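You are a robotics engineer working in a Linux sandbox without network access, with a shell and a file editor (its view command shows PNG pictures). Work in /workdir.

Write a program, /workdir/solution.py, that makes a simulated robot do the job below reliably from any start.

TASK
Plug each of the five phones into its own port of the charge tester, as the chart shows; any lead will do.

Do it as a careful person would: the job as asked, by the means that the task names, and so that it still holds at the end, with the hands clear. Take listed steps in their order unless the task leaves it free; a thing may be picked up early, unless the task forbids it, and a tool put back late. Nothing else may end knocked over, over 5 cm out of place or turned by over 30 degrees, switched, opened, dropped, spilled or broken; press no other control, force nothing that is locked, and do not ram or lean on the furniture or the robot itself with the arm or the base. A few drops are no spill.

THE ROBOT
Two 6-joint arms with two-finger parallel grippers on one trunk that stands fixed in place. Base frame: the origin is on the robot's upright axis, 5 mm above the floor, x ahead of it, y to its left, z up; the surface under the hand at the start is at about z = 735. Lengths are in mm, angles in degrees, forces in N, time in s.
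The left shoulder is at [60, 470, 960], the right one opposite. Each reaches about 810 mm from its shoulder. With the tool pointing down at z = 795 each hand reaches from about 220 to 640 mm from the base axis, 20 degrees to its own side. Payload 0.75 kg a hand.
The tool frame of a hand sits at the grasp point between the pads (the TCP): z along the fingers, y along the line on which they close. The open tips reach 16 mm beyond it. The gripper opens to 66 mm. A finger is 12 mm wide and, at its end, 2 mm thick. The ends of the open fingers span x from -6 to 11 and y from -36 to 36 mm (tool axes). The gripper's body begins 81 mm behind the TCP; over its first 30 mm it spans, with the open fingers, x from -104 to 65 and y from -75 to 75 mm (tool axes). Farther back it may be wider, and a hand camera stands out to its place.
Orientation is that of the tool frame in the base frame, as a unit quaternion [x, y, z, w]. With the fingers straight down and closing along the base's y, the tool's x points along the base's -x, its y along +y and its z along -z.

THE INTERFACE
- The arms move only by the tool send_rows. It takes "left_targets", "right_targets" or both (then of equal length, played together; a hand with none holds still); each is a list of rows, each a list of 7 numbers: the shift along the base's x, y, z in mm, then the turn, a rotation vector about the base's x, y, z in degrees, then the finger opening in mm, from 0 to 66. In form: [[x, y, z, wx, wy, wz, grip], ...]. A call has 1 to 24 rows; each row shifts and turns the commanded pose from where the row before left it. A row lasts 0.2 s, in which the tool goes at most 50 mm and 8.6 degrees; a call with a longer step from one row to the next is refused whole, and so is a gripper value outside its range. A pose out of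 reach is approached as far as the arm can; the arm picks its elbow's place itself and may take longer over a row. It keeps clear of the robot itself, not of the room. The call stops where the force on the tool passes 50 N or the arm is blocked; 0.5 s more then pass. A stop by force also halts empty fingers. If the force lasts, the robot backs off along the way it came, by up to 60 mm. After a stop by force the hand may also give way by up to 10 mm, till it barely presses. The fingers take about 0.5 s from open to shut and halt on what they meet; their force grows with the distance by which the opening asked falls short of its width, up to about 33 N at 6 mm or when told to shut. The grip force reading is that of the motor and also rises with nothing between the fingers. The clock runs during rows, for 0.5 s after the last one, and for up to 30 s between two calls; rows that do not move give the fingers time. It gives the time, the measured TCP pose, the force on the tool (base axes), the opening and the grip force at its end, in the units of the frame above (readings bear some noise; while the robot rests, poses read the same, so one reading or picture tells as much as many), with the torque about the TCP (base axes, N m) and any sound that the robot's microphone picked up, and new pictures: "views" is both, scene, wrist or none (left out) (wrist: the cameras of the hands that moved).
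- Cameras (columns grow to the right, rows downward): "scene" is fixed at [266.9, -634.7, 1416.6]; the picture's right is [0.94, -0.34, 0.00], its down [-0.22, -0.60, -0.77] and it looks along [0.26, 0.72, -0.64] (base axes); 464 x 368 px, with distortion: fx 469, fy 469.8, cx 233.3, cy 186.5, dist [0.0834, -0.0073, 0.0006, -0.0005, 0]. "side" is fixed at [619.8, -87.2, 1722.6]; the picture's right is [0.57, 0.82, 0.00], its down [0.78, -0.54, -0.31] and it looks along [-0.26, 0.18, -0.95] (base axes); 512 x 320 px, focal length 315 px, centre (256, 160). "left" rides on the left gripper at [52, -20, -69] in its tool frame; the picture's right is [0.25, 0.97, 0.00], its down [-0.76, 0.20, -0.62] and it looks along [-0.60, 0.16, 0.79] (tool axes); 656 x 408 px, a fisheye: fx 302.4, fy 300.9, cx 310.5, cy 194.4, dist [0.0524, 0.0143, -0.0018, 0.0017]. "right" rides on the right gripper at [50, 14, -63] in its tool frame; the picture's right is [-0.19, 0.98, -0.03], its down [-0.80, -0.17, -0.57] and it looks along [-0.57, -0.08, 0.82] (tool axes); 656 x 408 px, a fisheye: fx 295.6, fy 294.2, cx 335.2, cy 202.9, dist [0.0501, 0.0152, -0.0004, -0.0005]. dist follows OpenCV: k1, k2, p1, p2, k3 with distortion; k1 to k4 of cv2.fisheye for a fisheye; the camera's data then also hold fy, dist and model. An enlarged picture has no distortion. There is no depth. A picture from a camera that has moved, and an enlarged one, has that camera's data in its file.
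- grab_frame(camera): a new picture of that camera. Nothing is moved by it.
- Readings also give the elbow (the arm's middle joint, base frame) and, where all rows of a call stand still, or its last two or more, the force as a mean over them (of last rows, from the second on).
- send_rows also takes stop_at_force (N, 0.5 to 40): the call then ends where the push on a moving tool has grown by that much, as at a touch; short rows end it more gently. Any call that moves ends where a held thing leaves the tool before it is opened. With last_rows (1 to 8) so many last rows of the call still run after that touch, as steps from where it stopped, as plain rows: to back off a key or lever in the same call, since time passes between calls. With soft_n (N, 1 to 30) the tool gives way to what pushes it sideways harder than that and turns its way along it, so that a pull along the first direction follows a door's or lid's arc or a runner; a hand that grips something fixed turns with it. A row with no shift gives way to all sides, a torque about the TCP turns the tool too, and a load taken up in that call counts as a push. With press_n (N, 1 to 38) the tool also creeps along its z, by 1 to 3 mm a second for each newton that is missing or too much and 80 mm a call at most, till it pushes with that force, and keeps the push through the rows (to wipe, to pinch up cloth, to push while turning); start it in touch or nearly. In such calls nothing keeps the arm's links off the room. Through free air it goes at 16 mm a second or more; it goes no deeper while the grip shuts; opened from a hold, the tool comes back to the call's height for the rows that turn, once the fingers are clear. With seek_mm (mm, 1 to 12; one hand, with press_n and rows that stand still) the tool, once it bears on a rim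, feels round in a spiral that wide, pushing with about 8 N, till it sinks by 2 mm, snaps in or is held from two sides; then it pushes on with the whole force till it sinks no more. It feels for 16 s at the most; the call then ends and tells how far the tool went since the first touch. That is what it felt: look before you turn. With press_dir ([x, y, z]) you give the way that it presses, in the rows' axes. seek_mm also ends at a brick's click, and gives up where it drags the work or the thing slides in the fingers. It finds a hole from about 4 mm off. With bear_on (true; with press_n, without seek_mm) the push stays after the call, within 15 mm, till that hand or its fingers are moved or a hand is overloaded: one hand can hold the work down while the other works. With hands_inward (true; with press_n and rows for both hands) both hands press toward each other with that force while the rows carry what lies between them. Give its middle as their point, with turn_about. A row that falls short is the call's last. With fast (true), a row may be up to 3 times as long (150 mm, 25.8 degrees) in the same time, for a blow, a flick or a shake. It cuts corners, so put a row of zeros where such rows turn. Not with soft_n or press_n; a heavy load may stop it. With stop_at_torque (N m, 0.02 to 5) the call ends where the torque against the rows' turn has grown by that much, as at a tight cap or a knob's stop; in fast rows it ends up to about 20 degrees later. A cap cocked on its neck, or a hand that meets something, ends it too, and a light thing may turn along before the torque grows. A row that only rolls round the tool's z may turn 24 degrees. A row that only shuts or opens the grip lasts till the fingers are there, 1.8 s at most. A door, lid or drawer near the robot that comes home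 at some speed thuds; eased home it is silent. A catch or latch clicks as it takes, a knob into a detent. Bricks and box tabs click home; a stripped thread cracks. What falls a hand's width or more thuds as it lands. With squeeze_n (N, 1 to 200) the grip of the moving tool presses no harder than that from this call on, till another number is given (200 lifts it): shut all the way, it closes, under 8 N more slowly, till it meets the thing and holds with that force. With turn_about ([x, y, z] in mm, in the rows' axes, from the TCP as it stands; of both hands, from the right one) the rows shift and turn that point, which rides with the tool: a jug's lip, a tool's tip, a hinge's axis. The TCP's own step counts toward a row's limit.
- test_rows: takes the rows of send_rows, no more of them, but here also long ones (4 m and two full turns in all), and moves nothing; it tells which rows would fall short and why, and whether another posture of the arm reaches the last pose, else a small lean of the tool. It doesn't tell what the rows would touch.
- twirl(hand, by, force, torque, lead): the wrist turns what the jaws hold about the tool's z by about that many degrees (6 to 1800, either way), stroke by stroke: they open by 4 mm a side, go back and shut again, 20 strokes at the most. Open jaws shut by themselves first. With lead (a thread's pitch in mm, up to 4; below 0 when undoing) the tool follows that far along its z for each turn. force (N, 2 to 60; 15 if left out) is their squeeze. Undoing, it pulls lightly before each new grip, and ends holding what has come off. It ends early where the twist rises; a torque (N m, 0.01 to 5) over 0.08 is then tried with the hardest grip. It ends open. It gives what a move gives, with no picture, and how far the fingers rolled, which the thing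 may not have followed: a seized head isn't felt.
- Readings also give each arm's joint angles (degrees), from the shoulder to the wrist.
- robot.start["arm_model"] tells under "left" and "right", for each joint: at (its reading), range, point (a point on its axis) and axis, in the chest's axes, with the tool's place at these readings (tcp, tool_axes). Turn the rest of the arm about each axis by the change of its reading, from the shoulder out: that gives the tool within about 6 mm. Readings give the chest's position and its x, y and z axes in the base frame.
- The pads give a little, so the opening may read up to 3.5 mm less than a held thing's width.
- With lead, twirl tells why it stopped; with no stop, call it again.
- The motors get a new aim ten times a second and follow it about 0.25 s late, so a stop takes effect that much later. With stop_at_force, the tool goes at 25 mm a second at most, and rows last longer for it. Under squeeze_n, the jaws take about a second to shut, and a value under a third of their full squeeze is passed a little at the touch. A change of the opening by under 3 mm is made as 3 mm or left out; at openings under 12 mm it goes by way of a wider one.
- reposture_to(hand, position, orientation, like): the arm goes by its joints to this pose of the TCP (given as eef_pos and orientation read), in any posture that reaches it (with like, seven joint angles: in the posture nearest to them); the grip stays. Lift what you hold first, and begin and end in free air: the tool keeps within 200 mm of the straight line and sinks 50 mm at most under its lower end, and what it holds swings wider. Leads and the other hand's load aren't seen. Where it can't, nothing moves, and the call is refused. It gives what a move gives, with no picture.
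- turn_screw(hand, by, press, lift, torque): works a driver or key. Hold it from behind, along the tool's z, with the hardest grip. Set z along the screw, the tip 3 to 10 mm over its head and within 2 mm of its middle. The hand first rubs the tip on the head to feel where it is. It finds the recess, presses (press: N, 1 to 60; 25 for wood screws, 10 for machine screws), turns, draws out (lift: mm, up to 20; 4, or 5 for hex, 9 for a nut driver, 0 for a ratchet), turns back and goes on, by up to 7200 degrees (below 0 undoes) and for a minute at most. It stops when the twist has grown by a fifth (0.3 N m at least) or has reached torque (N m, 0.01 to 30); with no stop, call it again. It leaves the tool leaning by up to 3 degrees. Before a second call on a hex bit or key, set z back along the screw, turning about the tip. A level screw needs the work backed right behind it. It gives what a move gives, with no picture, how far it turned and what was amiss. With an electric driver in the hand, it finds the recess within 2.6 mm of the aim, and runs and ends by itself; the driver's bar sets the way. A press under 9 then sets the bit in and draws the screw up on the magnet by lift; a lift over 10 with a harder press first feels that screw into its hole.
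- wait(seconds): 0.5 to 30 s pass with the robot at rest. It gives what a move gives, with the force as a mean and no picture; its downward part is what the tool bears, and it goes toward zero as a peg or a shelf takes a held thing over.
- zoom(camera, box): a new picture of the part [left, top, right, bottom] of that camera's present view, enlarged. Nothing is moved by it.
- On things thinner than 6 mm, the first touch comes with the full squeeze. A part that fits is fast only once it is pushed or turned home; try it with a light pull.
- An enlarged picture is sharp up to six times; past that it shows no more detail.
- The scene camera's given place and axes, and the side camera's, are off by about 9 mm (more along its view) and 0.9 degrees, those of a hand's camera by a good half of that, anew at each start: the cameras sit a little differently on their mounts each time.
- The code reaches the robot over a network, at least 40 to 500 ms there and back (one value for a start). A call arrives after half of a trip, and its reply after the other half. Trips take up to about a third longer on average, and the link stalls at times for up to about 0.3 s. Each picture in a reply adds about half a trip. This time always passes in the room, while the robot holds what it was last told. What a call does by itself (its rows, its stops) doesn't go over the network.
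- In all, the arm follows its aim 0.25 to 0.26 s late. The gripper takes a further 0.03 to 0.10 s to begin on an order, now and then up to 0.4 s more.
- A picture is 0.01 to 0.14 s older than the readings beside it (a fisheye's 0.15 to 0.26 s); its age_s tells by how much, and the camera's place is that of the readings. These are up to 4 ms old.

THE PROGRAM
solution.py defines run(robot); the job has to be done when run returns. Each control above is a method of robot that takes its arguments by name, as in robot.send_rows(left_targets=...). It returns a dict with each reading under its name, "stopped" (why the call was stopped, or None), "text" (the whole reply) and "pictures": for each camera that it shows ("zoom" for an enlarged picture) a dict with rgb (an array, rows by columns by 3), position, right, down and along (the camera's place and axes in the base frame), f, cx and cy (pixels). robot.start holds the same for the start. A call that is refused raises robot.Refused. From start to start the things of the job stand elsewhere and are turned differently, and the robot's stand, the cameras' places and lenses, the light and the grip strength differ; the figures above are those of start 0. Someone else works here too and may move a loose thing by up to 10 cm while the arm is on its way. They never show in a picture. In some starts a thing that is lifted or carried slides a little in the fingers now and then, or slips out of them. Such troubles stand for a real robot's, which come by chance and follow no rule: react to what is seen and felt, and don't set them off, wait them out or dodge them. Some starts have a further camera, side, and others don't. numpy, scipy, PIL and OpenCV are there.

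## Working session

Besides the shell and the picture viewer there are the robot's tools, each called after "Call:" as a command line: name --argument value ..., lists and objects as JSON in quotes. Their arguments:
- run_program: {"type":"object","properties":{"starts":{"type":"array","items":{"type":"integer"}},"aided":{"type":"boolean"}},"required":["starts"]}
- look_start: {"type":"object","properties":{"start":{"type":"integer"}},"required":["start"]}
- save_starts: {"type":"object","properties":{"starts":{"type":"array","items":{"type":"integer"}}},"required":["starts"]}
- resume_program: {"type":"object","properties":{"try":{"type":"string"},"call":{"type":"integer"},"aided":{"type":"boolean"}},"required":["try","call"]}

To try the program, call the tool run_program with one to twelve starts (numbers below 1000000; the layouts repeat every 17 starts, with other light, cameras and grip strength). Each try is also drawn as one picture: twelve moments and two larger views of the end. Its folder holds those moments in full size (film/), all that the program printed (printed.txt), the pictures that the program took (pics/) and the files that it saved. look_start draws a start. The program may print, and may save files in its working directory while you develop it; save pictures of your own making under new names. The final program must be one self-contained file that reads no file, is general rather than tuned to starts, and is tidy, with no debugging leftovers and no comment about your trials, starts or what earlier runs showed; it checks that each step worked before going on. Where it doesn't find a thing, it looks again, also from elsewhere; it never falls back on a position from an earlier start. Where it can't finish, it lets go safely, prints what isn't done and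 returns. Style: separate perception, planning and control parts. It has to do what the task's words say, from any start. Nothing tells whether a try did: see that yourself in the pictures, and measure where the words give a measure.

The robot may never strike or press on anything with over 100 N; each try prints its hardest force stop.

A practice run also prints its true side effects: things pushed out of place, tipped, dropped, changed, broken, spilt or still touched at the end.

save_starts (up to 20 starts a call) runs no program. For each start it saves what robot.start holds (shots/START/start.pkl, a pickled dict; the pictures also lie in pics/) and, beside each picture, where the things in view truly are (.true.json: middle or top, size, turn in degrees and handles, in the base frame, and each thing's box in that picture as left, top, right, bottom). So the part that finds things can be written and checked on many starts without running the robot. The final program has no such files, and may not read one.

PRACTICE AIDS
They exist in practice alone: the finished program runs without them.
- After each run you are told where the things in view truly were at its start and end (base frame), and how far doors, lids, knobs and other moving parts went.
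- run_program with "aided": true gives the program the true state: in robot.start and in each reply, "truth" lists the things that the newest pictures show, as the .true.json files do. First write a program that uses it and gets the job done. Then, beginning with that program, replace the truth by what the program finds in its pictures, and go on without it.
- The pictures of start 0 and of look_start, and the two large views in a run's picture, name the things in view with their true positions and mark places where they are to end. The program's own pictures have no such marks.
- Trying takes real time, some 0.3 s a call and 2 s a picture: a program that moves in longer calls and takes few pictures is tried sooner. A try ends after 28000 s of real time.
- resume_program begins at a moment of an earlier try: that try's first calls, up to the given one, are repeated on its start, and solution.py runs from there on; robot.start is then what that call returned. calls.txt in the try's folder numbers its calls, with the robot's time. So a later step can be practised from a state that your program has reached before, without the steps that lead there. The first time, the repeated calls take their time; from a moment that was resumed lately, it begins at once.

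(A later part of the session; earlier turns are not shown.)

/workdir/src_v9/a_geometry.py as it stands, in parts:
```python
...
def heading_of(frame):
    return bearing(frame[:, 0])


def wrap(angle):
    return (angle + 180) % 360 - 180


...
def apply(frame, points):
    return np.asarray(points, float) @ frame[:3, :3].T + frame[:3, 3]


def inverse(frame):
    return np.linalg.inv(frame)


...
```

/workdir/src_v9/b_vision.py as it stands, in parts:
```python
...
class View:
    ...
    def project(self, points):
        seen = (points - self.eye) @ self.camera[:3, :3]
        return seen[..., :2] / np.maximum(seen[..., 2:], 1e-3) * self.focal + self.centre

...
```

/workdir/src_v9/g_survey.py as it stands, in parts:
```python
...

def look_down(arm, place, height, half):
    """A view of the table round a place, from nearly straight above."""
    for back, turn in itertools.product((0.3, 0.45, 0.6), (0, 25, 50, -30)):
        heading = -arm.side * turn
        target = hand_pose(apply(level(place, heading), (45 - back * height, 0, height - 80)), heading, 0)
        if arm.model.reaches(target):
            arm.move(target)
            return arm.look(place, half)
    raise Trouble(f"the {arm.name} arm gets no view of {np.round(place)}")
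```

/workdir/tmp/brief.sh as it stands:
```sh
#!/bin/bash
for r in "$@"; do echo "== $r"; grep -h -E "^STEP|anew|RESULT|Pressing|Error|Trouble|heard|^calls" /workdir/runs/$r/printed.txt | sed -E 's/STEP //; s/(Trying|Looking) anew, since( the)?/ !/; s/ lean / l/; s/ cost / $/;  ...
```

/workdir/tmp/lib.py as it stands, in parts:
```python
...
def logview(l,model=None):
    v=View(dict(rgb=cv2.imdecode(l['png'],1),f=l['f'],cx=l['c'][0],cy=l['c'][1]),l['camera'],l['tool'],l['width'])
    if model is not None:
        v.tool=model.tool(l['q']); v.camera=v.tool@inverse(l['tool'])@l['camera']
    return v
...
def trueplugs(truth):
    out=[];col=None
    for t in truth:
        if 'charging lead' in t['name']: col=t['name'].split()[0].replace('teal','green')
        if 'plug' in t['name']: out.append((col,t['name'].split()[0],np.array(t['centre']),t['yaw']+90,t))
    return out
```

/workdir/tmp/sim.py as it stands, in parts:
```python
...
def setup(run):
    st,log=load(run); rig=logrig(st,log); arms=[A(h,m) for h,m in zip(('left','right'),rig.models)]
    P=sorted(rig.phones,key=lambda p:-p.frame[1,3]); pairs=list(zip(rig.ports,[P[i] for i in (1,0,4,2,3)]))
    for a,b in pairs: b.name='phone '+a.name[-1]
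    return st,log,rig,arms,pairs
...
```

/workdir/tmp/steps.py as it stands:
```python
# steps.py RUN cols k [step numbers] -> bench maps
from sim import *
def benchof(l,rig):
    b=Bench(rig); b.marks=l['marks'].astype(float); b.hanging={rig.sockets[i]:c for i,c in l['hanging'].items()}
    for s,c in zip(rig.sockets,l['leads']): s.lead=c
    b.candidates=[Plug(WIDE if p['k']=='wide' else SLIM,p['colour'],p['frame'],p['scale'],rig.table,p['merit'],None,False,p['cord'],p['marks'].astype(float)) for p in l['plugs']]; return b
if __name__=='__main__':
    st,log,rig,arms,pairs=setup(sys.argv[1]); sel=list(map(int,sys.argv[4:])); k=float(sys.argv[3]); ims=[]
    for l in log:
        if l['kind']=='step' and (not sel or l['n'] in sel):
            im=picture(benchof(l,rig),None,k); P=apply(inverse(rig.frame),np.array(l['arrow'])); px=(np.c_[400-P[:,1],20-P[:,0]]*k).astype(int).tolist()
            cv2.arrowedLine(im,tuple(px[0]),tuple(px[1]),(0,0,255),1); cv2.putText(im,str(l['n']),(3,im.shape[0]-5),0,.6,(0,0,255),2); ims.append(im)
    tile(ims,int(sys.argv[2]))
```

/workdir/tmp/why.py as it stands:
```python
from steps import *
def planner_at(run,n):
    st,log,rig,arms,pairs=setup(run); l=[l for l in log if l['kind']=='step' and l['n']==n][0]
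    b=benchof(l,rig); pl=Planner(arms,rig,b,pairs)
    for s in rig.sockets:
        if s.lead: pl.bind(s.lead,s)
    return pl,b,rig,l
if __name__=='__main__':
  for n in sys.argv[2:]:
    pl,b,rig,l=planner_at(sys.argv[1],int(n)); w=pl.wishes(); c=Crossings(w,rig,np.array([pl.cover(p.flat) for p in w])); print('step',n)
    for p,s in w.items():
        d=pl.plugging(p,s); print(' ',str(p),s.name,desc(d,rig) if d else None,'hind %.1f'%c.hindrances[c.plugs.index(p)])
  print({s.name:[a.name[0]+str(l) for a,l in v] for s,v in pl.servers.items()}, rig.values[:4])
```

Call:
run_program --starts '[176,177,178,179,180,181,182,183,184,185,190,191]' --aided true

```text
start 176: the program ran to its end; ended at 1169 s after 540 calls; force stops 0; side effects: none; picture: runs/034_start176/film.png
truly, at the start (base frame, mm): white charging lead middle [353.0, 203.0, 737.0]; wide lead plug middle [452.0, 291.0, 740.0], turned -109.0 degrees; slim lead plug middle [497.0, 140.0, 739.0], turned -84.0 degrees; blue charging lead middle [351.0, 97.0, 738.0]; wide lead plug middle [486.0, 116.0, 740.0], turned -79.0 degrees; slim lead plug middle [462.0, 66.0, 739.0], turned -129.0 degrees; black charging lead middle [289.0, 66.0, 738.0]; wide lead plug middle [422.0, 14.0, 740.0], turned -115.0 degrees; slim lead plug middle [358.0, -36.0, 739.0], turned -117.0 degrees; teal charging lead middle [376.0, -106.0, 738.0]; wide lead plug middle [489.0, -21.0, 740.0], turned -60.0 degrees; slim lead plug middle [486.0, -114.0, 739.0], turned -116.0 degrees; purple charging lead middle [369.0, -324.0, 737.0]; wide lead plug middle [473.0, -237.0, 740.0], turned -50.0 degrees; slim lead plug middle [506.0, -359.0, 739.0], turned -106.0 degrees; cased phone middle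 [582.0, 93.0, 776.0], turned -86.0 degrees
truly, at the end (base frame, mm): white charging lead middle [405.0, 110.0, 759.0]; wide lead plug middle [505.0, -17.0, 777.0], turned -86.0 degrees; slim lead plug middle [485.0, 251.0, 776.0], turned -83.0 degrees; blue charging lead middle [384.0, 87.0, 754.0]; wide lead plug middle [503.0, 14.0, 777.0], turned -86.0 degrees; slim lead plug middle [492.0, 169.0, 776.0], turned -85.0 degrees; black charging lead middle [395.0, -1.0, 753.0]; wide lead plug middle [510.0, -81.0, 777.0], turned -86.0 degrees; slim lead plug middle [498.0, 87.0, 776.0], turned -85.0 degrees; teal charging lead middle [402.0, -196.0, 754.0]; wide lead plug middle [513.0, -113.0, 777.0], turned -86.0 degrees; slim lead plug middle [519.0, -184.0, 776.0], turned -86.0 degrees; purple charging lead middle [400.0, -166.0, 755.0]; wide lead plug middle [508.0, -49.0, 777.0], turned -85.0 degrees; slim lead plug middle [525.0, -266.0, 776.0], turned -88.0 degrees; rear shell middle [484.0, 529.0, 738.0], turned -85.0 degrees

start 177: the program ran to its end; ended at 1444 s after 668 calls; force stops 0; side effects: none; picture: runs/034_start177/film.png
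truly, at the start (base frame, mm): white charging lead middle [345.0, 315.0, 747.0]; wide lead plug middle [429.0, 361.0, 747.0], turned -35.0 degrees; slim lead plug middle [465.0, 370.0, 748.0], turned -54.0 degrees; blue charging lead middle [333.0, 161.0, 745.0]; wide lead plug middle [411.0, 247.0, 747.0], turned -54.0 degrees; slim lead plug middle [470.0, 201.0, 747.0], turned -98.0 degrees; black charging lead middle [343.0, 68.0, 746.0]; wide lead plug middle [431.0, 133.0, 747.0], turned -108.0 degrees; slim lead plug middle [476.0, 97.0, 747.0], turned -86.0 degrees; teal charging lead middle [348.0, 25.0, 745.0]; wide lead plug middle [473.0, 77.0, 747.0], turned -91.0 degrees; slim lead plug middle [480.0, 6.0, 747.0], turned -91.0 degrees; purple charging lead middle [377.0, -39.0, 746.0]; wide lead plug middle [503.0, -45.0, 747.0], turned -85.0 degrees; slim lead plug middle [504.0, -19.0, 747.0], turned -97.0 degrees; cased phone middle [604.0, -25.0, 783.0], turned -88.0 degrees
truly, at the end (base frame, mm): white charging lead middle [419.0, 258.0, 767.0]; wide lead plug middle [511.0, 140.0, 785.0], turned -88.0 degrees; slim lead plug middle [506.0, 407.0, 783.0], turned -87.0 degrees; blue charging lead middle [401.0, 229.0, 762.0]; wide lead plug middle [509.0, 172.0, 786.0], turned -86.0 degrees; slim lead plug middle [509.0, 326.0, 782.0], turned -88.0 degrees; black charging lead middle [412.0, 173.0, 765.0]; wide lead plug middle [513.0, 75.0, 785.0], turned -88.0 degrees; slim lead plug middle [512.0, 247.0, 782.0], turned -88.0 degrees; teal charging lead middle [394.0, -12.0, 760.0]; wide lead plug middle [515.0, 43.0, 785.0], turned -88.0 degrees; slim lead plug middle [523.0, -28.0, 782.0], turned -88.0 degrees; purple charging lead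 middle [405.0, -12.0, 760.0]; wide lead plug middle [512.0, 107.0, 785.0], turned -88.0 degrees; slim lead plug middle [526.0, -108.0, 783.0], turned -89.0 degrees; screenless phone middle [518.0, -357.0, 760.0], turned -110.0 degrees

start 178: the program ran to its end; ended at 1027 s after 525 calls; force stops 0; side effects: none; picture: runs/034_start178/film.png
truly, at the start (base frame, mm): white charging lead middle [345.0, 259.0, 750.0]; wide lead plug middle [423.0, 367.0, 752.0], turned -45.0 degrees; slim lead plug middle [452.0, 334.0, 751.0], turned -45.0 degrees; blue charging lead middle [329.0, 250.0, 752.0]; wide lead plug middle [459.0, 252.0, 752.0], turned -61.0 degrees; slim lead plug middle [441.0, 193.0, 751.0], turned -104.0 degrees; black charging lead middle [283.0, 98.0, 750.0]; wide lead plug middle [409.0, 165.0, 752.0], turned -67.0 degrees; slim lead plug middle [400.0, 119.0, 751.0], turned -68.0 degrees; teal charging lead middle [336.0, 31.0, 750.0]; wide lead plug middle [456.0, 89.0, 752.0], turned -74.0 degrees; slim lead plug middle [466.0, 46.0, 751.0], turned -74.0 degrees; purple charging lead middle [296.0, 22.0, 752.0]; wide lead plug middle [429.0, 58.0, 752.0], turned -82.0 degrees; slim lead plug middle [421.0, 3.0, 752.0], turned -92.0 degrees; cased phone middle [604.0, 4.0, 788.0], turned -82.0 degrees
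truly, at the end (base frame, mm): white charging lead middle [390.0, 282.0, 772.0]; wide lead plug middle [491.0, 160.0, 791.0], turned -82.0 degrees; slim lead plug middle [462.0, 424.0, 788.0], turned -82.0 degrees; blue charging lead middle [369.0, 257.0, 766.0]; wide lead plug middle [487.0, 193.0, 791.0], turned -82.0 degrees; slim lead plug middle [474.0, 344.0, 787.0], turned -82.0 degrees; black charging lead middle [383.0, 170.0, 769.0]; wide lead plug middle [501.0, 94.0, 791.0], turned -82.0 degrees; slim lead plug middle [485.0, 264.0, 788.0], turned -82.0 degrees; teal charging lead middle [393.0, -10.0, 767.0]; wide lead plug middle [506.0, 61.0, 791.0], turned -82.0 degrees; slim lead plug middle [522.0, -7.0, 787.0], turned -82.0 degrees; purple charging lead middle [400.0, 0.0, 767.0]; wide lead plug middle [497.0, 127.0, 791.0], turned -82.0 degrees; slim lead plug middle [533.0, -88.0, 787.0], turned -82.0 degrees; cased phone middle [544.0, 436.0, 788.0], turned -82.0 degrees

start 179: the program ran to its end; ended at 2101 s after 722 calls; force stops 0; side effects: none; picture: runs/034_start179/film.png
truly, at the start (base frame, mm): white charging lead middle [294.0, 202.0, 743.0]; wide lead plug middle [389.0, 187.0, 743.0], turned -127.0 degrees; slim lead plug middle [427.0, 172.0, 744.0], turned -137.0 degrees; blue charging lead middle [373.0, 77.0, 741.0]; wide lead plug middle [508.0, 77.0, 743.0], turned -79.0 degrees; slim lead plug middle [456.0, -12.0, 743.0], turned -159.0 degrees; black charging lead middle [293.0, -28.0, 743.0]; wide lead plug middle [410.0, 61.0, 748.0], turned -26.0 degrees; slim lead plug middle [410.0, -65.0, 743.0], turned -102.0 degrees; teal charging lead middle [306.0, -117.0, 742.0]; wide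 lead plug middle [442.0, -65.0, 743.0], turned -52.0 degrees; slim lead plug middle [408.0, -185.0, 743.0], turned -104.0 degrees; purple charging lead middle [327.0, -288.0, 741.0]; wide lead plug middle [443.0, -214.0, 743.0], turned -58.0 degrees; slim lead plug middle [455.0, -315.0, 743.0], turned -101.0 degrees; cased phone middle [613.0, 147.0, 778.0], turned -94.0 degrees
truly, at the end (base frame, mm): white charging lead middle [441.0, 106.0, 763.0]; wide lead plug middle [514.0, -34.0, 779.0], turned -95.0 degrees; slim lead plug middle [537.0, 233.0, 778.0], turned -93.0 degrees; blue charging lead middle [417.0, 75.0, 754.0]; wide lead plug middle [517.0, -4.0, 779.0], turned -95.0 degrees; slim lead plug middle [531.0, 153.0, 778.0], turned -94.0 degrees; black charging lead middle [366.0, -91.0, 752.0]; wide lead plug middle [510.0, -95.0, 779.0], turned -94.0 degrees; slim lead plug middle [461.0, -71.0, 743.0], turned -80.0 degrees; teal charging lead middle [382.0, -155.0, 753.0]; wide lead plug middle [508.0, -126.0, 779.0], turned -94.0 degrees; slim lead plug middle [504.0, -201.0, 778.0], turned -94.0 degrees; purple charging lead middle [389.0, -164.0, 758.0]; wide lead plug middle [512.0, -65.0, 779.0], turned -94.0 degrees; slim lead plug middle [497.0, -281.0, 778.0], turned -94.0 degrees; screenless phone middle [425.0, -573.0, 756.0], turned -85.0 degrees

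start 180: the program ran to its end; ended at 1290 s after 611 calls; force stops 0; side effects: none; picture: runs/034_start180/film.png
truly, at the start (base frame, mm): white charging lead middle [377.0, 167.0, 749.0]; wide lead plug middle [430.0, 60.0, 750.0], turned -121.0 degrees; slim lead plug middle [455.0, 65.0, 750.0], turned -169.0 degrees; blue charging lead middle [356.0, -29.0, 748.0]; wide lead plug middle [488.0, 6.0, 750.0], turned -97.0 degrees; slim lead plug middle [478.0, -42.0, 749.0], turned -69.0 degrees; black charging lead middle [286.0, -162.0, 748.0]; wide lead plug middle [399.0, -126.0, 750.0], turned -84.0 degrees; slim lead plug middle [414.0, -152.0, 750.0], turned -82.0 degrees; teal charging lead middle [304.0, -220.0, 749.0]; wide lead plug middle [437.0, -204.0, 750.0], turned -95.0 degrees; slim lead plug middle [430.0, -248.0, 749.0], turned -92.0 degrees; purple charging lead middle [317.0, -291.0, 750.0]; wide lead plug middle [432.0, -293.0, 750.0], turned -98.0 degrees; slim lead plug middle [451.0, -314.0, 749.0], turned -73.0 degrees; cased phone middle [597.0, -56.0, 785.0], turned -102.0 degrees
truly, at the end (base frame, mm): white charging lead middle [434.0, 7.0, 768.0]; wide lead plug middle [490.0, -142.0, 789.0], turned -102.0 degrees; slim lead plug middle [550.0, 117.0, 785.0], turned -100.0 degrees; blue charging lead middle [404.0, -15.0, 766.0]; wide lead plug middle [496.0, -111.0, 788.0], turned -102.0 degrees; slim lead plug middle [533.0, 39.0, 786.0], turned -102.0 degrees; black charging lead middle [393.0, -108.0, 764.0]; wide lead plug middle [476.0, -206.0, 788.0], turned -103.0 degrees; slim lead plug middle [517.0, -40.0, 785.0], turned -101.0 degrees; teal charging lead middle [367.0, -213.0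, 765.0]; wide lead plug middle [470.0, -238.0, 789.0], turned -102.0 degrees; slim lead plug middle [461.0, -309.0, 785.0], turned -102.0 degrees; purple charging lead middle [352.0, -256.0, 766.0]; wide lead plug middle [483.0, -175.0, 789.0], turned -102.0 degrees; slim lead plug middle [444.0, -387.0, 785.0], turned -103.0 degrees; cased phone middle [525.0, -404.0, 785.0], turned -102.0 degrees

start 181: the program ran to its end; ended at 2333 s after 750 calls; force stops 0; side effects: none; picture: runs/034_start181/film.png
truly, at the start (base frame, mm): white charging lead middle [444.0, 78.0, 746.0]; wide lead plug middle [539.0, 90.0, 747.0], turned -66.0 degrees; slim lead plug middle [575.0, 56.0, 747.0], turned -102.0 degrees; blue charging lead middle [362.0, 24.0, 745.0]; wide lead plug middle [467.0, -41.0, 747.0], turned -95.0 degrees; slim lead plug middle [459.0, -58.0, 746.0], turned -113.0 degrees; black charging lead middle [373.0, -105.0, 745.0]; wide lead plug middle [505.0, -112.0, 747.0], turned -103.0 degrees; slim lead plug middle [493.0, -155.0, 746.0], turned -103.0 degrees; teal charging lead middle [365.0, -225.0, 746.0]; wide lead plug middle [469.0, -174.0, 747.0], turned -60.0 degrees; slim lead plug middle [506.0, -239.0, 746.0], turned -89.0 degrees; purple charging lead middle [419.0, -289.0, 745.0]; wide lead plug middle [525.0, -359.0, 747.0], turned -143.0 degrees; slim lead plug middle [468.0, -408.0, 746.0], turned 179.0 degrees; cased phone middle [592.0, -422.0, 782.0], turned -102.0 degrees
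truly, at the end (base frame, mm): white charging lead middle [475.0, -3.0, 762.0]; wide lead plug middle [425.0, -132.0, 753.0], turned -165.0 degrees; slim lead plug middle [617.0, 99.0, 782.0], turned -101.0 degrees; blue charging lead middle [477.0, -27.0, 760.0]; wide lead plug middle [566.0, -132.0, 783.0], turned -103.0 degrees; slim lead plug middle [601.0, 20.0, 782.0], turned -101.0 degrees; black charging lead middle [460.0, -115.0, 761.0]; wide lead plug middle [548.0, -223.0, 783.0], turned -102.0 degrees; slim lead plug middle [584.0, -58.0, 782.0], turned -100.0 degrees; teal charging lead middle [421.0, -244.0, 760.0]; wide lead plug middle [542.0, -253.0, 783.0], turned -102.0 degrees; slim lead plug middle [529.0, -327.0, 782.0], turned -102.0 degrees; purple charging lead middle [419.0, -281.0, 761.0]; wide lead plug middle [554.0, -193.0, 783.0], turned -100.0 degrees; slim lead plug middle [513.0, -405.0, 782.0], turned -102.0 degrees; cased phone middle [593.0, -422.0, 782.0], turned -102.0 degrees

start 182: the program ran to its end; ended at 1683 s after 650 calls; force stops 0; side effects: none; picture: runs/034_start182/film.png
truly, at the start (base frame, mm): white charging lead middle [286.0, 121.0, 743.0]; wide lead plug middle [415.0, 152.0, 745.0], turned -76.0 degrees; slim lead plug middle [401.0, 107.0, 745.0], turned -91.0 degrees; blue charging lead middle [373.0, 14.0, 743.0]; wide lead plug middle [510.0, 45.0, 745.0], turned -63.0 degrees; slim lead plug middle [485.0, -38.0, 745.0], turned -98.0 degrees; black charging lead middle [358.0, -60.0, 743.0]; wide lead plug middle [464.0, -60.0, 745.0], turned -113.0 degrees; slim lead plug middle [500.0, -112.0, 745.0], turned -104.0 degrees; teal charging lead middle [321.0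, -151.0, 743.0]; wide lead plug middle [457.0, -181.0, 745.0], turned -106.0 degrees; slim lead plug middle [412.0, -238.0, 745.0], turned -113.0 degrees; purple charging lead middle [341.0, -368.0, 743.0]; wide lead plug middle [468.0, -319.0, 745.0], turned -63.0 degrees; slim lead plug middle [466.0, -397.0, 745.0], turned -81.0 degrees; cased phone middle [608.0, 82.0, 782.0], turned -93.0 degrees
truly, at the end (base frame, mm): white charging lead middle [441.0, 44.0, 765.0]; wide lead plug middle [517.0, -103.0, 781.0], turned -93.0 degrees; slim lead plug middle [526.0, 169.0, 782.0], turned -91.0 degrees; blue charging lead middle [421.0, -12.0, 763.0]; wide lead plug middle [517.0, -72.0, 781.0], turned -94.0 degrees; slim lead plug middle [523.0, 85.0, 782.0], turned -92.0 degrees; black charging lead middle [406.0, -71.0, 760.0]; wide lead plug middle [514.0, -163.0, 781.0], turned -94.0 degrees; slim lead plug middle [518.0, 2.0, 782.0], turned -93.0 degrees; teal charging lead middle [382.0, -233.0, 758.0]; wide lead plug middle [511.0, -195.0, 781.0], turned -92.0 degrees; slim lead plug middle [505.0, -268.0, 782.0], turned -93.0 degrees; purple charging lead middle [392.0, -236.0, 761.0]; wide lead plug middle [515.0, -133.0, 781.0], turned -92.0 degrees; slim lead plug middle [501.0, -351.0, 782.0], turned -94.0 degrees; cased phone middle [587.0, -356.0, 782.0], turned -93.0 degrees

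start 183: the program ran to its end; ended at 1269 s after 578 calls; force stops 0; side effects: none; picture: runs/034_start183/film.png
truly, at the start (base frame, mm): white charging lead middle [400.0, 280.0, 747.0]; wide lead plug middle [406.0, 398.0, 745.0], turned -20.0 degrees; slim lead plug middle [477.0, 401.0, 744.0], turned -38.0 degrees; blue charging lead middle [339.0, 208.0, 745.0]; wide lead plug middle [443.0, 290.0, 745.0], turned -65.0 degrees; slim lead plug middle [463.0, 251.0, 744.0], turned -64.0 degrees; black charging lead middle [319.0, 232.0, 744.0]; wide lead plug middle [450.0, 192.0, 746.0], turned -110.0 degrees; slim lead plug middle [419.0, 156.0, 745.0], turned -114.0 degrees; teal charging lead middle [309.0, 112.0, 744.0]; wide lead plug middle [451.0, 115.0, 745.0], turned -89.0 degrees; slim lead plug middle [419.0, 74.0, 744.0], turned -85.0 degrees; purple charging lead middle [373.0, -84.0, 743.0]; wide lead plug middle [509.0, -50.0, 745.0], turned -71.0 degrees; slim lead plug middle [493.0, -84.0, 744.0], turned -77.0 degrees; cased phone middle [598.0, -29.0, 780.0], turned -86.0 degrees
truly, at the end (base frame, mm): white charging lead middle [408.0, 263.0, 767.0]; wide lead plug middle [497.0, 136.0, 785.0], turned -86.0 degrees; slim lead plug middle [490.0, 399.0, 780.0], turned -84.0 degrees; blue charging lead middle [395.0, 213.0, 761.0]; wide lead plug middle [495.0, 169.0, 785.0], turned -86.0 degrees; slim lead plug middle [494.0, 320.0, 779.0], turned -83.0 degrees; black charging lead middle [393.0, 159.0, 762.0]; wide lead plug middle [501.0, 69.0, 785.0], turned -88.0 degrees; slim lead plug middle [499.0, 242.0, 780.0], turned -85.0 degrees; teal charging lead middle [386.0, -19.0, 760.0]; wide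 lead plug middle [504.0, 35.0, 785.0], turned -86.0 degrees; slim lead plug middle [518.0, -34.0, 779.0], turned -86.0 degrees; purple charging lead middle [395.0, -16.0, 759.0]; wide lead plug middle [499.0, 101.0, 785.0], turned -85.0 degrees; slim lead plug middle [523.0, -112.0, 779.0], turned -87.0 degrees; silicone pad middle [503.0, -487.0, 756.0], turned -110.0 degrees

start 184: the program ran to its end; ended at 1396 s after 551 calls; force stops 0; side effects: none; picture: runs/034_start184/film.png
truly, at the start (base frame, mm): white charging lead middle [406.0, 167.0, 751.0]; wide lead plug middle [520.0, 239.0, 753.0], turned -64.0 degrees; slim lead plug middle [538.0, 147.0, 753.0], turned -102.0 degrees; blue charging lead middle [301.0, 104.0, 751.0]; wide lead plug middle [438.0, 66.0, 753.0], turned -128.0 degrees; slim lead plug middle [403.0, 74.0, 753.0], turned -93.0 degrees; black charging lead middle [345.0, -38.0, 756.0]; wide lead plug middle [456.0, 20.0, 754.0], turned -36.0 degrees; slim lead plug middle [465.0, -35.0, 755.0], turned -111.0 degrees; teal charging lead middle [361.0, -49.0, 753.0]; wide lead plug middle [435.0, -98.0, 754.0], turned -138.0 degrees; slim lead plug middle [462.0, -173.0, 753.0], turned -138.0 degrees; purple charging lead middle [325.0, -315.0, 751.0]; wide lead plug middle [415.0, -249.0, 753.0], turned -82.0 degrees; slim lead plug middle [447.0, -252.0, 753.0], turned -65.0 degrees; cased phone middle [626.0, 136.0, 789.0], turned -96.0 degrees
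truly, at the end (base frame, mm): white charging lead middle [452.0, 102.0, 771.0]; wide lead plug middle [526.0, -43.0, 788.0], turned -96.0 degrees; slim lead plug middle [552.0, 226.0, 789.0], turned -96.0 degrees; blue charging lead middle [429.0, 77.0, 764.0]; wide lead plug middle [529.0, -13.0, 788.0], turned -96.0 degrees; slim lead plug middle [544.0, 144.0, 789.0], turned -96.0 degrees; black charging lead middle [426.0, 0.0, 768.0]; wide lead plug middle [519.0, -102.0, 789.0], turned -97.0 degrees; slim lead plug middle [535.0, 64.0, 789.0], turned -96.0 degrees; teal charging lead middle [388.0, -153.0, 765.0]; wide lead plug middle [516.0, -133.0, 788.0], turned -95.0 degrees; slim lead plug middle [506.0, -208.0, 789.0], turned -96.0 degrees; purple charging lead middle [412.0, -174.0, 780.0]; wide lead plug middle [522.0, -74.0, 788.0], turned -92.0 degrees; slim lead plug middle [498.0, -289.0, 789.0], turned -96.0 degrees; screenless phone middle [498.0, -501.0, 765.0], turned -127.0 degrees

start 185: the program ran to its end; ended at 1808 s after 811 calls; force stops 0; side effects: none; picture: runs/034_start185/film.png
truly, at the start (base frame, mm): white charging lead middle [350.0, 361.0, 732.0]; wide lead plug middle [476.0, 421.0, 735.0], turned -88.0 degrees; slim lead plug middle [474.0, 351.0, 734.0], turned -50.0 degrees; blue charging lead middle [355.0, 176.0, 735.0]; wide lead plug middle [456.0, 254.0, 736.0], turned -16.0 degrees; slim lead plug middle [438.0, 239.0, 734.0], turned 5.0 degrees; black charging lead middle [345.0, 118.0, 734.0]; wide lead plug middle [453.0, 172.0, 735.0], turned -29.0 degrees; slim lead plug middle [469.0, 140.0, 734.0], turned -63.0 degrees; teal charging lead middle [298.0, 81.0, 734.0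]; wide lead plug middle [433.0, 89.0, 735.0], turned -95.0 degrees; slim lead plug middle [422.0, 49.0, 735.0], turned -97.0 degrees; purple charging lead middle [379.0, 12.0, 733.0]; wide lead plug middle [509.0, -13.0, 735.0], turned -109.0 degrees; slim lead plug middle [493.0, -54.0, 734.0], turned -109.0 degrees; cased phone middle [623.0, -12.0, 772.0], turned -87.0 degrees
truly, at the end (base frame, mm): white charging lead middle [429.0, 274.0, 754.0]; wide lead plug middle [525.0, 151.0, 774.0], turned -86.0 degrees; slim lead plug middle [514.0, 420.0, 772.0], turned -86.0 degrees; blue charging lead middle [425.0, 224.0, 752.0]; wide lead plug middle [523.0, 184.0, 774.0], turned -86.0 degrees; slim lead plug middle [518.0, 335.0, 771.0], turned -83.0 degrees; black charging lead middle [438.0, 177.0, 757.0]; wide lead plug middle [529.0, 85.0, 774.0], turned -88.0 degrees; slim lead plug middle [523.0, 253.0, 772.0], turned -87.0 degrees; teal charging lead middle [431.0, 73.0, 752.0]; wide lead plug middle [531.0, 51.0, 774.0], turned -87.0 degrees; slim lead plug middle [538.0, -16.0, 771.0], turned -88.0 degrees; purple charging lead middle [419.0, 1.0, 749.0]; wide lead plug middle [527.0, 118.0, 774.0], turned -87.0 degrees; slim lead plug middle [543.0, -100.0, 771.0], turned -88.0 degrees; screenless phone middle [565.0, -378.0, 746.0], turned -89.0 degrees

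start 190: the program ran to its end; ended at 1240 s after 550 calls; force stops 0; side effects: none; picture: runs/034_start190/film.png
truly, at the start (base frame, mm): white charging lead middle [404.0, 237.0, 737.0]; wide lead plug middle [508.0, 362.0, 739.0], turned -39.0 degrees; slim lead plug middle [483.0, 264.0, 738.0], turned -21.0 degrees; blue charging lead middle [357.0, 130.0, 738.0]; wide lead plug middle [493.0, 120.0, 739.0], turned -90.0 degrees; slim lead plug middle [470.0, 140.0, 738.0], turned -109.0 degrees; black charging lead middle [298.0, 29.0, 740.0]; wide lead plug middle [414.0, 71.0, 739.0], turned -102.0 degrees; slim lead plug middle [422.0, 25.0, 739.0], turned -112.0 degrees; teal charging lead middle [275.0, -38.0, 739.0]; wide lead plug middle [429.0, -7.0, 739.0], turned -91.0 degrees; slim lead plug middle [363.0, -114.0, 738.0], turned -68.0 degrees; purple charging lead middle [382.0, -207.0, 737.0]; wide lead plug middle [484.0, -128.0, 739.0], turned -53.0 degrees; slim lead plug middle [510.0, -200.0, 738.0], turned -118.0 degrees; cased phone middle [586.0, 230.0, 774.0], turned -90.0 degrees
truly, at the end (base frame, mm): white charging lead middle [412.0, 181.0, 757.0]; wide lead plug middle [495.0, 46.0, 779.0], turned -90.0 degrees; slim lead plug middle [506.0, 309.0, 774.0], turned -90.0 degrees; blue charging lead middle [393.0, 161.0, 750.0]; wide lead plug middle [494.0, 80.0, 779.0], turned -91.0 degrees; slim lead plug middle [505.0, 231.0, 773.0], turned -90.0 degrees; black charging lead middle [394.0, 67.0, 755.0]; wide lead plug middle [493.0, -23.0, 779.0], turned -90.0 degrees; slim lead plug middle [505.0, 151.0, 774.0], turned -90.0 degrees; teal charging lead middle [375.0, -75.0, 754.0]; wide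 lead plug middle [495.0, -56.0, 779.0], turned -90.0 degrees; slim lead plug middle [505.0, -125.0, 774.0], turned -90.0 degrees; purple charging lead middle [384.0, -104.0, 752.0]; wide lead plug middle [495.0, 12.0, 779.0], turned -90.0 degrees; slim lead plug middle [505.0, -205.0, 774.0], turned -90.0 degrees; screenless phone middle [495.0, -499.0, 751.0], turned -94.0 degrees

start 191: the program ran to its end; ended at 2759 s after 799 calls; force stops 0; side effects: none; picture: runs/034_start191/film.png
truly, at the start (base frame, mm): white charging lead middle [346.0, 206.0, 744.0]; wide lead plug middle [486.0, 211.0, 746.0], turned -79.0 degrees; slim lead plug middle [459.0, 220.0, 745.0], turned -85.0 degrees; blue charging lead middle [276.0, 97.0, 743.0]; wide lead plug middle [355.0, 146.0, 746.0], turned -93.0 degrees; slim lead plug middle [397.0, 177.0, 745.0], turned -25.0 degrees; black charging lead middle [313.0, -8.0, 747.0]; wide lead plug middle [443.0, 24.0, 746.0], turned -64.0 degrees; slim lead plug middle [428.0, 36.0, 745.0], turned -67.0 degrees; teal charging lead middle [319.0, -29.0, 744.0]; wide lead plug middle [450.0, -10.0, 746.0], turned -90.0 degrees; slim lead plug middle [448.0, -54.0, 745.0], turned -90.0 degrees; purple charging lead middle [295.0, -136.0, 743.0]; wide lead plug middle [435.0, -107.0, 746.0], turned -75.0 degrees; slim lead plug middle [407.0, -181.0, 745.0], turned -82.0 degrees; cased phone middle [569.0, -113.0, 782.0], turned -90.0 degrees
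truly, at the end (base frame, mm): white charging lead middle [399.0, 193.0, 763.0]; wide lead plug middle [485.0, 55.0, 784.0], turned -91.0 degrees; slim lead plug middle [489.0, 325.0, 782.0], turned -90.0 degrees; blue charging lead middle [402.0, 128.0, 763.0]; wide lead plug middle [485.0, 87.0, 784.0], turned -90.0 degrees; slim lead plug middle [488.0, 242.0, 782.0], turned -90.0 degrees; black charging lead middle [408.0, 67.0, 756.0]; wide lead plug middle [484.0, 19.0, 747.0], turned -163.0 degrees; slim lead plug middle [487.0, 159.0, 782.0], turned -87.0 degrees; teal charging lead middle [363.0, -50.0, 757.0]; wide lead plug middle [483.0, -40.0, 783.0], turned -92.0 degrees; slim lead plug middle [485.0, -112.0, 782.0], turned -91.0 degrees; purple charging lead middle [367.0, -87.0, 761.0]; wide lead plug middle [483.0, 23.0, 783.0], turned -90.0 degrees; slim lead plug middle [485.0, -195.0, 782.0], turned -91.0 degrees; screenless phone middle [524.0, -408.0, 759.0], turned -119.0 degrees
```

```bash
cd /workdir; for s in 179 181 191; do W=95 tmp/brief.sh 034_start$s; done
```

```text
== 034_start179
0 v40 purple-s.60 (-48,-253,-6) r b l28 $0.2>ph3
1 v45 purple-w.63 (-64,-151,16) r b l22 $2.3>(-49,-182,8)
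2 v49 green-s.62 (-105,-127,-9) r b l28 $0.3>ph5
3 v54 green-w.64 (-75,-2,34) r b l28 $2.1>p5
4 v59 purple-w.73 (-49,-181,6) r b l28 $2.2>p3
5 v64 white-s.51 (-113,228,-43) l b l22 $4.6>ph2
6 v70 blue-s.59 (-70,49,-64) l b l28 $5.9>ph1
7 v75 blue-w.63 (-10,139,-18) l b l40 $7.8>p1
8 v81 white-w.53 (-113,249,-67) l b l10 $19.4>(-106,213,-58)
9 v87 black-w.51 (-160,155,97) l b l22 [ 5. 16.] $6.3>(-134,177,75)
10 v107 white-w.58 (-102,216,-61) l b l45 $5.8>p2
11 v112 black-w.59 (-133,177,79) r b l34 [3. 6.] $14.0>p4
 ! black wide plug lies otherwise than it seemed to.
12 v123 black-s.37! (-138,165,31) r cord@-107 l12 $15.0>(-151,104,31)
13 v125 black-w.59 (-181,112,109) r b l28 [2. 4.] $17.8>p4
14 v136 black-s.51 (-62,-9,15) r b l22 [16. 10.] $25.7>(-78,21,15)
 ! black slim plug lies otherwise than it seemed to.
15 v154 black-s.30 (-62,-7,19) r b l10 [16.  6.] $34.8>(-78,21,18)
 ! black slim plug lies otherwise than it seemed to.
16 v164 black-s.53 (-61,-9,11) r b l34 [16.  5.] $35.4>(-78,21,15)
 ! black slim plug is not where it seemed to be.
RESULT empty ['ph 4'] steps 17 sweeps 12
calls 722 real 3214 cpu 895 sim 2101
== 034_start181
0 v44 purple-w.54 (-5,-168,-40) r cord@-35 l12 $1.8>(-55,-124,-33)
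1 v46 purple-s.50 (-56,-221,-60) r b l28 $0.1>ph3
2 v54 white-w.52 (-83,274,35) l b l22 $5.2>(-189,297,57)
3 v58 white-s.47 (-67,241,16) l b l34 $2.6>ph2
4 v64 blue-s.59 (-130,113,-11) l b l45 [ 2. 16.] $4.6>ph1
 ! a finger did not get down beside the blue slim plug.
5 v67 blue-s.67 (-130,110,-13) l b l40 [10. 16.] $5.0>ph1
6 v73 purple-w.59 (-57,-118,-45) r b l22 $5.5>(-49,-98,-21)
7 v76 green-s.66 (-54,-49,8) r b l28 $1.9>ph5
8 v82 green-w.60 (-95,1,47) r b l22 $2.6>p5
9 v87 purple-w.64 (-43,-97,-1) r b l28 $1.9>p3
10 v94 black-w.62 (-75,69,0) r b l22 $5.6>(-105,-2,-31)
11 v98 blue-w.66 (-117,127,-13) r b l28 $1.5>p1
12 v103 black-s.58 (-76,25,-1) r b l45 $4.8>ph4
13 v108 black-w.55 (-88,-1,-70) r body@-7 l28 $1.6>p4
14 v115 white-w.55 (-184,353,132) l cord@-35 l12 $18.8>(-164,357,127)
15 v117 white-w.48 (-153,368,115) l b l10 $15.0>(-189,117,-97)
 ! left arm cannot reach.
   [call 517] ['heard: thud']
16 v121 white-w.56 (-163,389,103) l b l34 $7.7>(-189,105,-59)
 ! left arm gets no view of [598.  36. 745.].
18 v143 white-w.29! (-169,115,-106) r body@0 l22 [14. 16.] $20.1>(-147,21,-97)
RESULT empty ['port 2'] steps 19 sweeps 12
calls 750 real 3513 cpu 1060 sim 2333
== 034_start191
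0 v42 purple-s.60 (-84,-204,7) r b l28 $0.2>ph3
1 v48 black-s.49 (-66,13,24) l body@0 l28 [16.  5.] $4.8>ph4
 ! a finger did not get down beside the black slim plug.
2 v52 black-s.56 (-66,13,23) l cord@-35 l12 [16. 13.] $6.6>(-102,19,32)
3 v54 black-s.55 (-107,21,29) l b l22 $3.7>ph4
4 v67 purple-w.69 (-58,-130,9) r cord@-36 l12 $6.5>(-74,-167,-3)
5 v69 green-s.67 (-54,-71,-26) r b l28 $2.6>ph5
6 v75 green-w.50 (-14,-50,-58) l cord@-83 l12 $4.8>(-53,-68,-60)
7 v77 white-s.58 (-35,197,5) l body@-7 l22 [16.  6.] $5.3>ph2
8 v84 green-w.61 (-54,-52,-46) r cord@-36 l0 $8.9>(-73,-48,-49)
9 v85 green-w.62 (-85,-50,-64) l cord@-36 l0 $10.5>(-117,-31,-68)
10 v86 green-w.65 (-126,-13,-62) r b l10 $2.4>p5
11 v92 purple-w.69 (-83,-179,6) r cord@-36 l0 $7.0>(-102,-181,7)
12 v93 purple-w.70 (-110,-177,11) r cord@-36 l25 $8.9>(-128,-181,14)
13 v95 blue-s.59 (-98,153,63) l body@-7 l22 [ 4. 16.] $9.7>(-64,164,49)
14 v106 blue-w.70 (-123,147,8) l cord@-36 l0 $6.9>(-188,136,19)
15 v115 white-w.62 (-32,194,-30) l b l22 $3.3>p2
16 v120 blue-s.64 (-66,163,50) l body@0 l28 [ 2. 16.] $4.5>ph1
17 v126 blue-w.61 (-216,218,80) l b l28 $2.1>p1
18 v131 purple-w.64 (-133,-167,24) r cord@-36 l38 $11.1>(-136,-187,20)
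19 v132 purple-w.65 (-140,-181,31) r cord@-36 l12 $14.1>(-140,-201,27)
20 v133 purple-w.65 (-143,-195,37) r cord@-36 l0 $16.5>(-122,-231,23)
21 v134 purple-w.62 (-121,-231,37) r b l34 [-10. -10.] $18.4>p3 SKEW-15
22 v167 black-w.29! (-111,61,21) l b l22 [16.  5.] $18.0>(-134,128,56)
 ! black wide plug is not where it seemed to be.
23 v178 black-w.29! (-112,43,9) l body@0 l34 [16.  7.] $19.1>(-64,20,19)
 ! black wide plug is not where it seemed to be.
24 v183 black-w.21! (-109,61,30) l b l28 [16.  5.] $6.5>p4
 ! black wide plug is not where it seemed to be.
RESULT empty ['port 4'] steps 25 sweeps 12
calls 799 real 4194 cpu 1427 sim 2759
```

```bash
cd /workdir/tmp && cat > crop.py <<'EOF'
# crop.py RUN colour kind firstview n [size] [stride]: crops of look_down views round a true plug
from why import *
run,col,kind,first,n=sys.argv[1:6]; S=int(sys.argv[6]) if len(sys.argv)>6 else 260; stride=int(sys.argv[7]) if len(sys.argv)>7 else 1
st,log,rig,arms,pairs=setup(run); ims=[]; p=None; k=0
for l in log:
    if l['kind']=='view' and l['truth']:
        for c,kk,q,yaw,t in trueplugs(l['truth']):
            if (c,kk)==(col,kind): p=q; y=yaw
        if l['tag']=='look_down' and l['index']>=int(first) and p is not None and np.linalg.norm(l['place'][:2]-p[:2])<95 and len(ims)<int(n):
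            k+=1
            if (k-1)%stride: continue
            v=logview(l); u,w=v.project(p); c=cv2.resize(cv2.getRectSubPix(bgr(v,0.8),(S,S),(float(u),float(w))),(250,250))
            cv2.putText(c,'%d (%d,%d,%d) z%d'%(l['index'],*apply(inverse(rig.frame),p)[:2],wrap(y-heading_of(rig.frame)),p[2]-rig.table),(3,15),0,.45,(0,0,255),1); ims.append(c)
while len(ims)%5: ims.append(ims[0]*0)
cv2.imwrite('m.png',np.vstack([np.hstack(ims[i:i+5]) for i in range(0,len(ims),5)]))
EOF
python3 crop.py 034_start191 black wide 52 10
```

```text
(no output)
```

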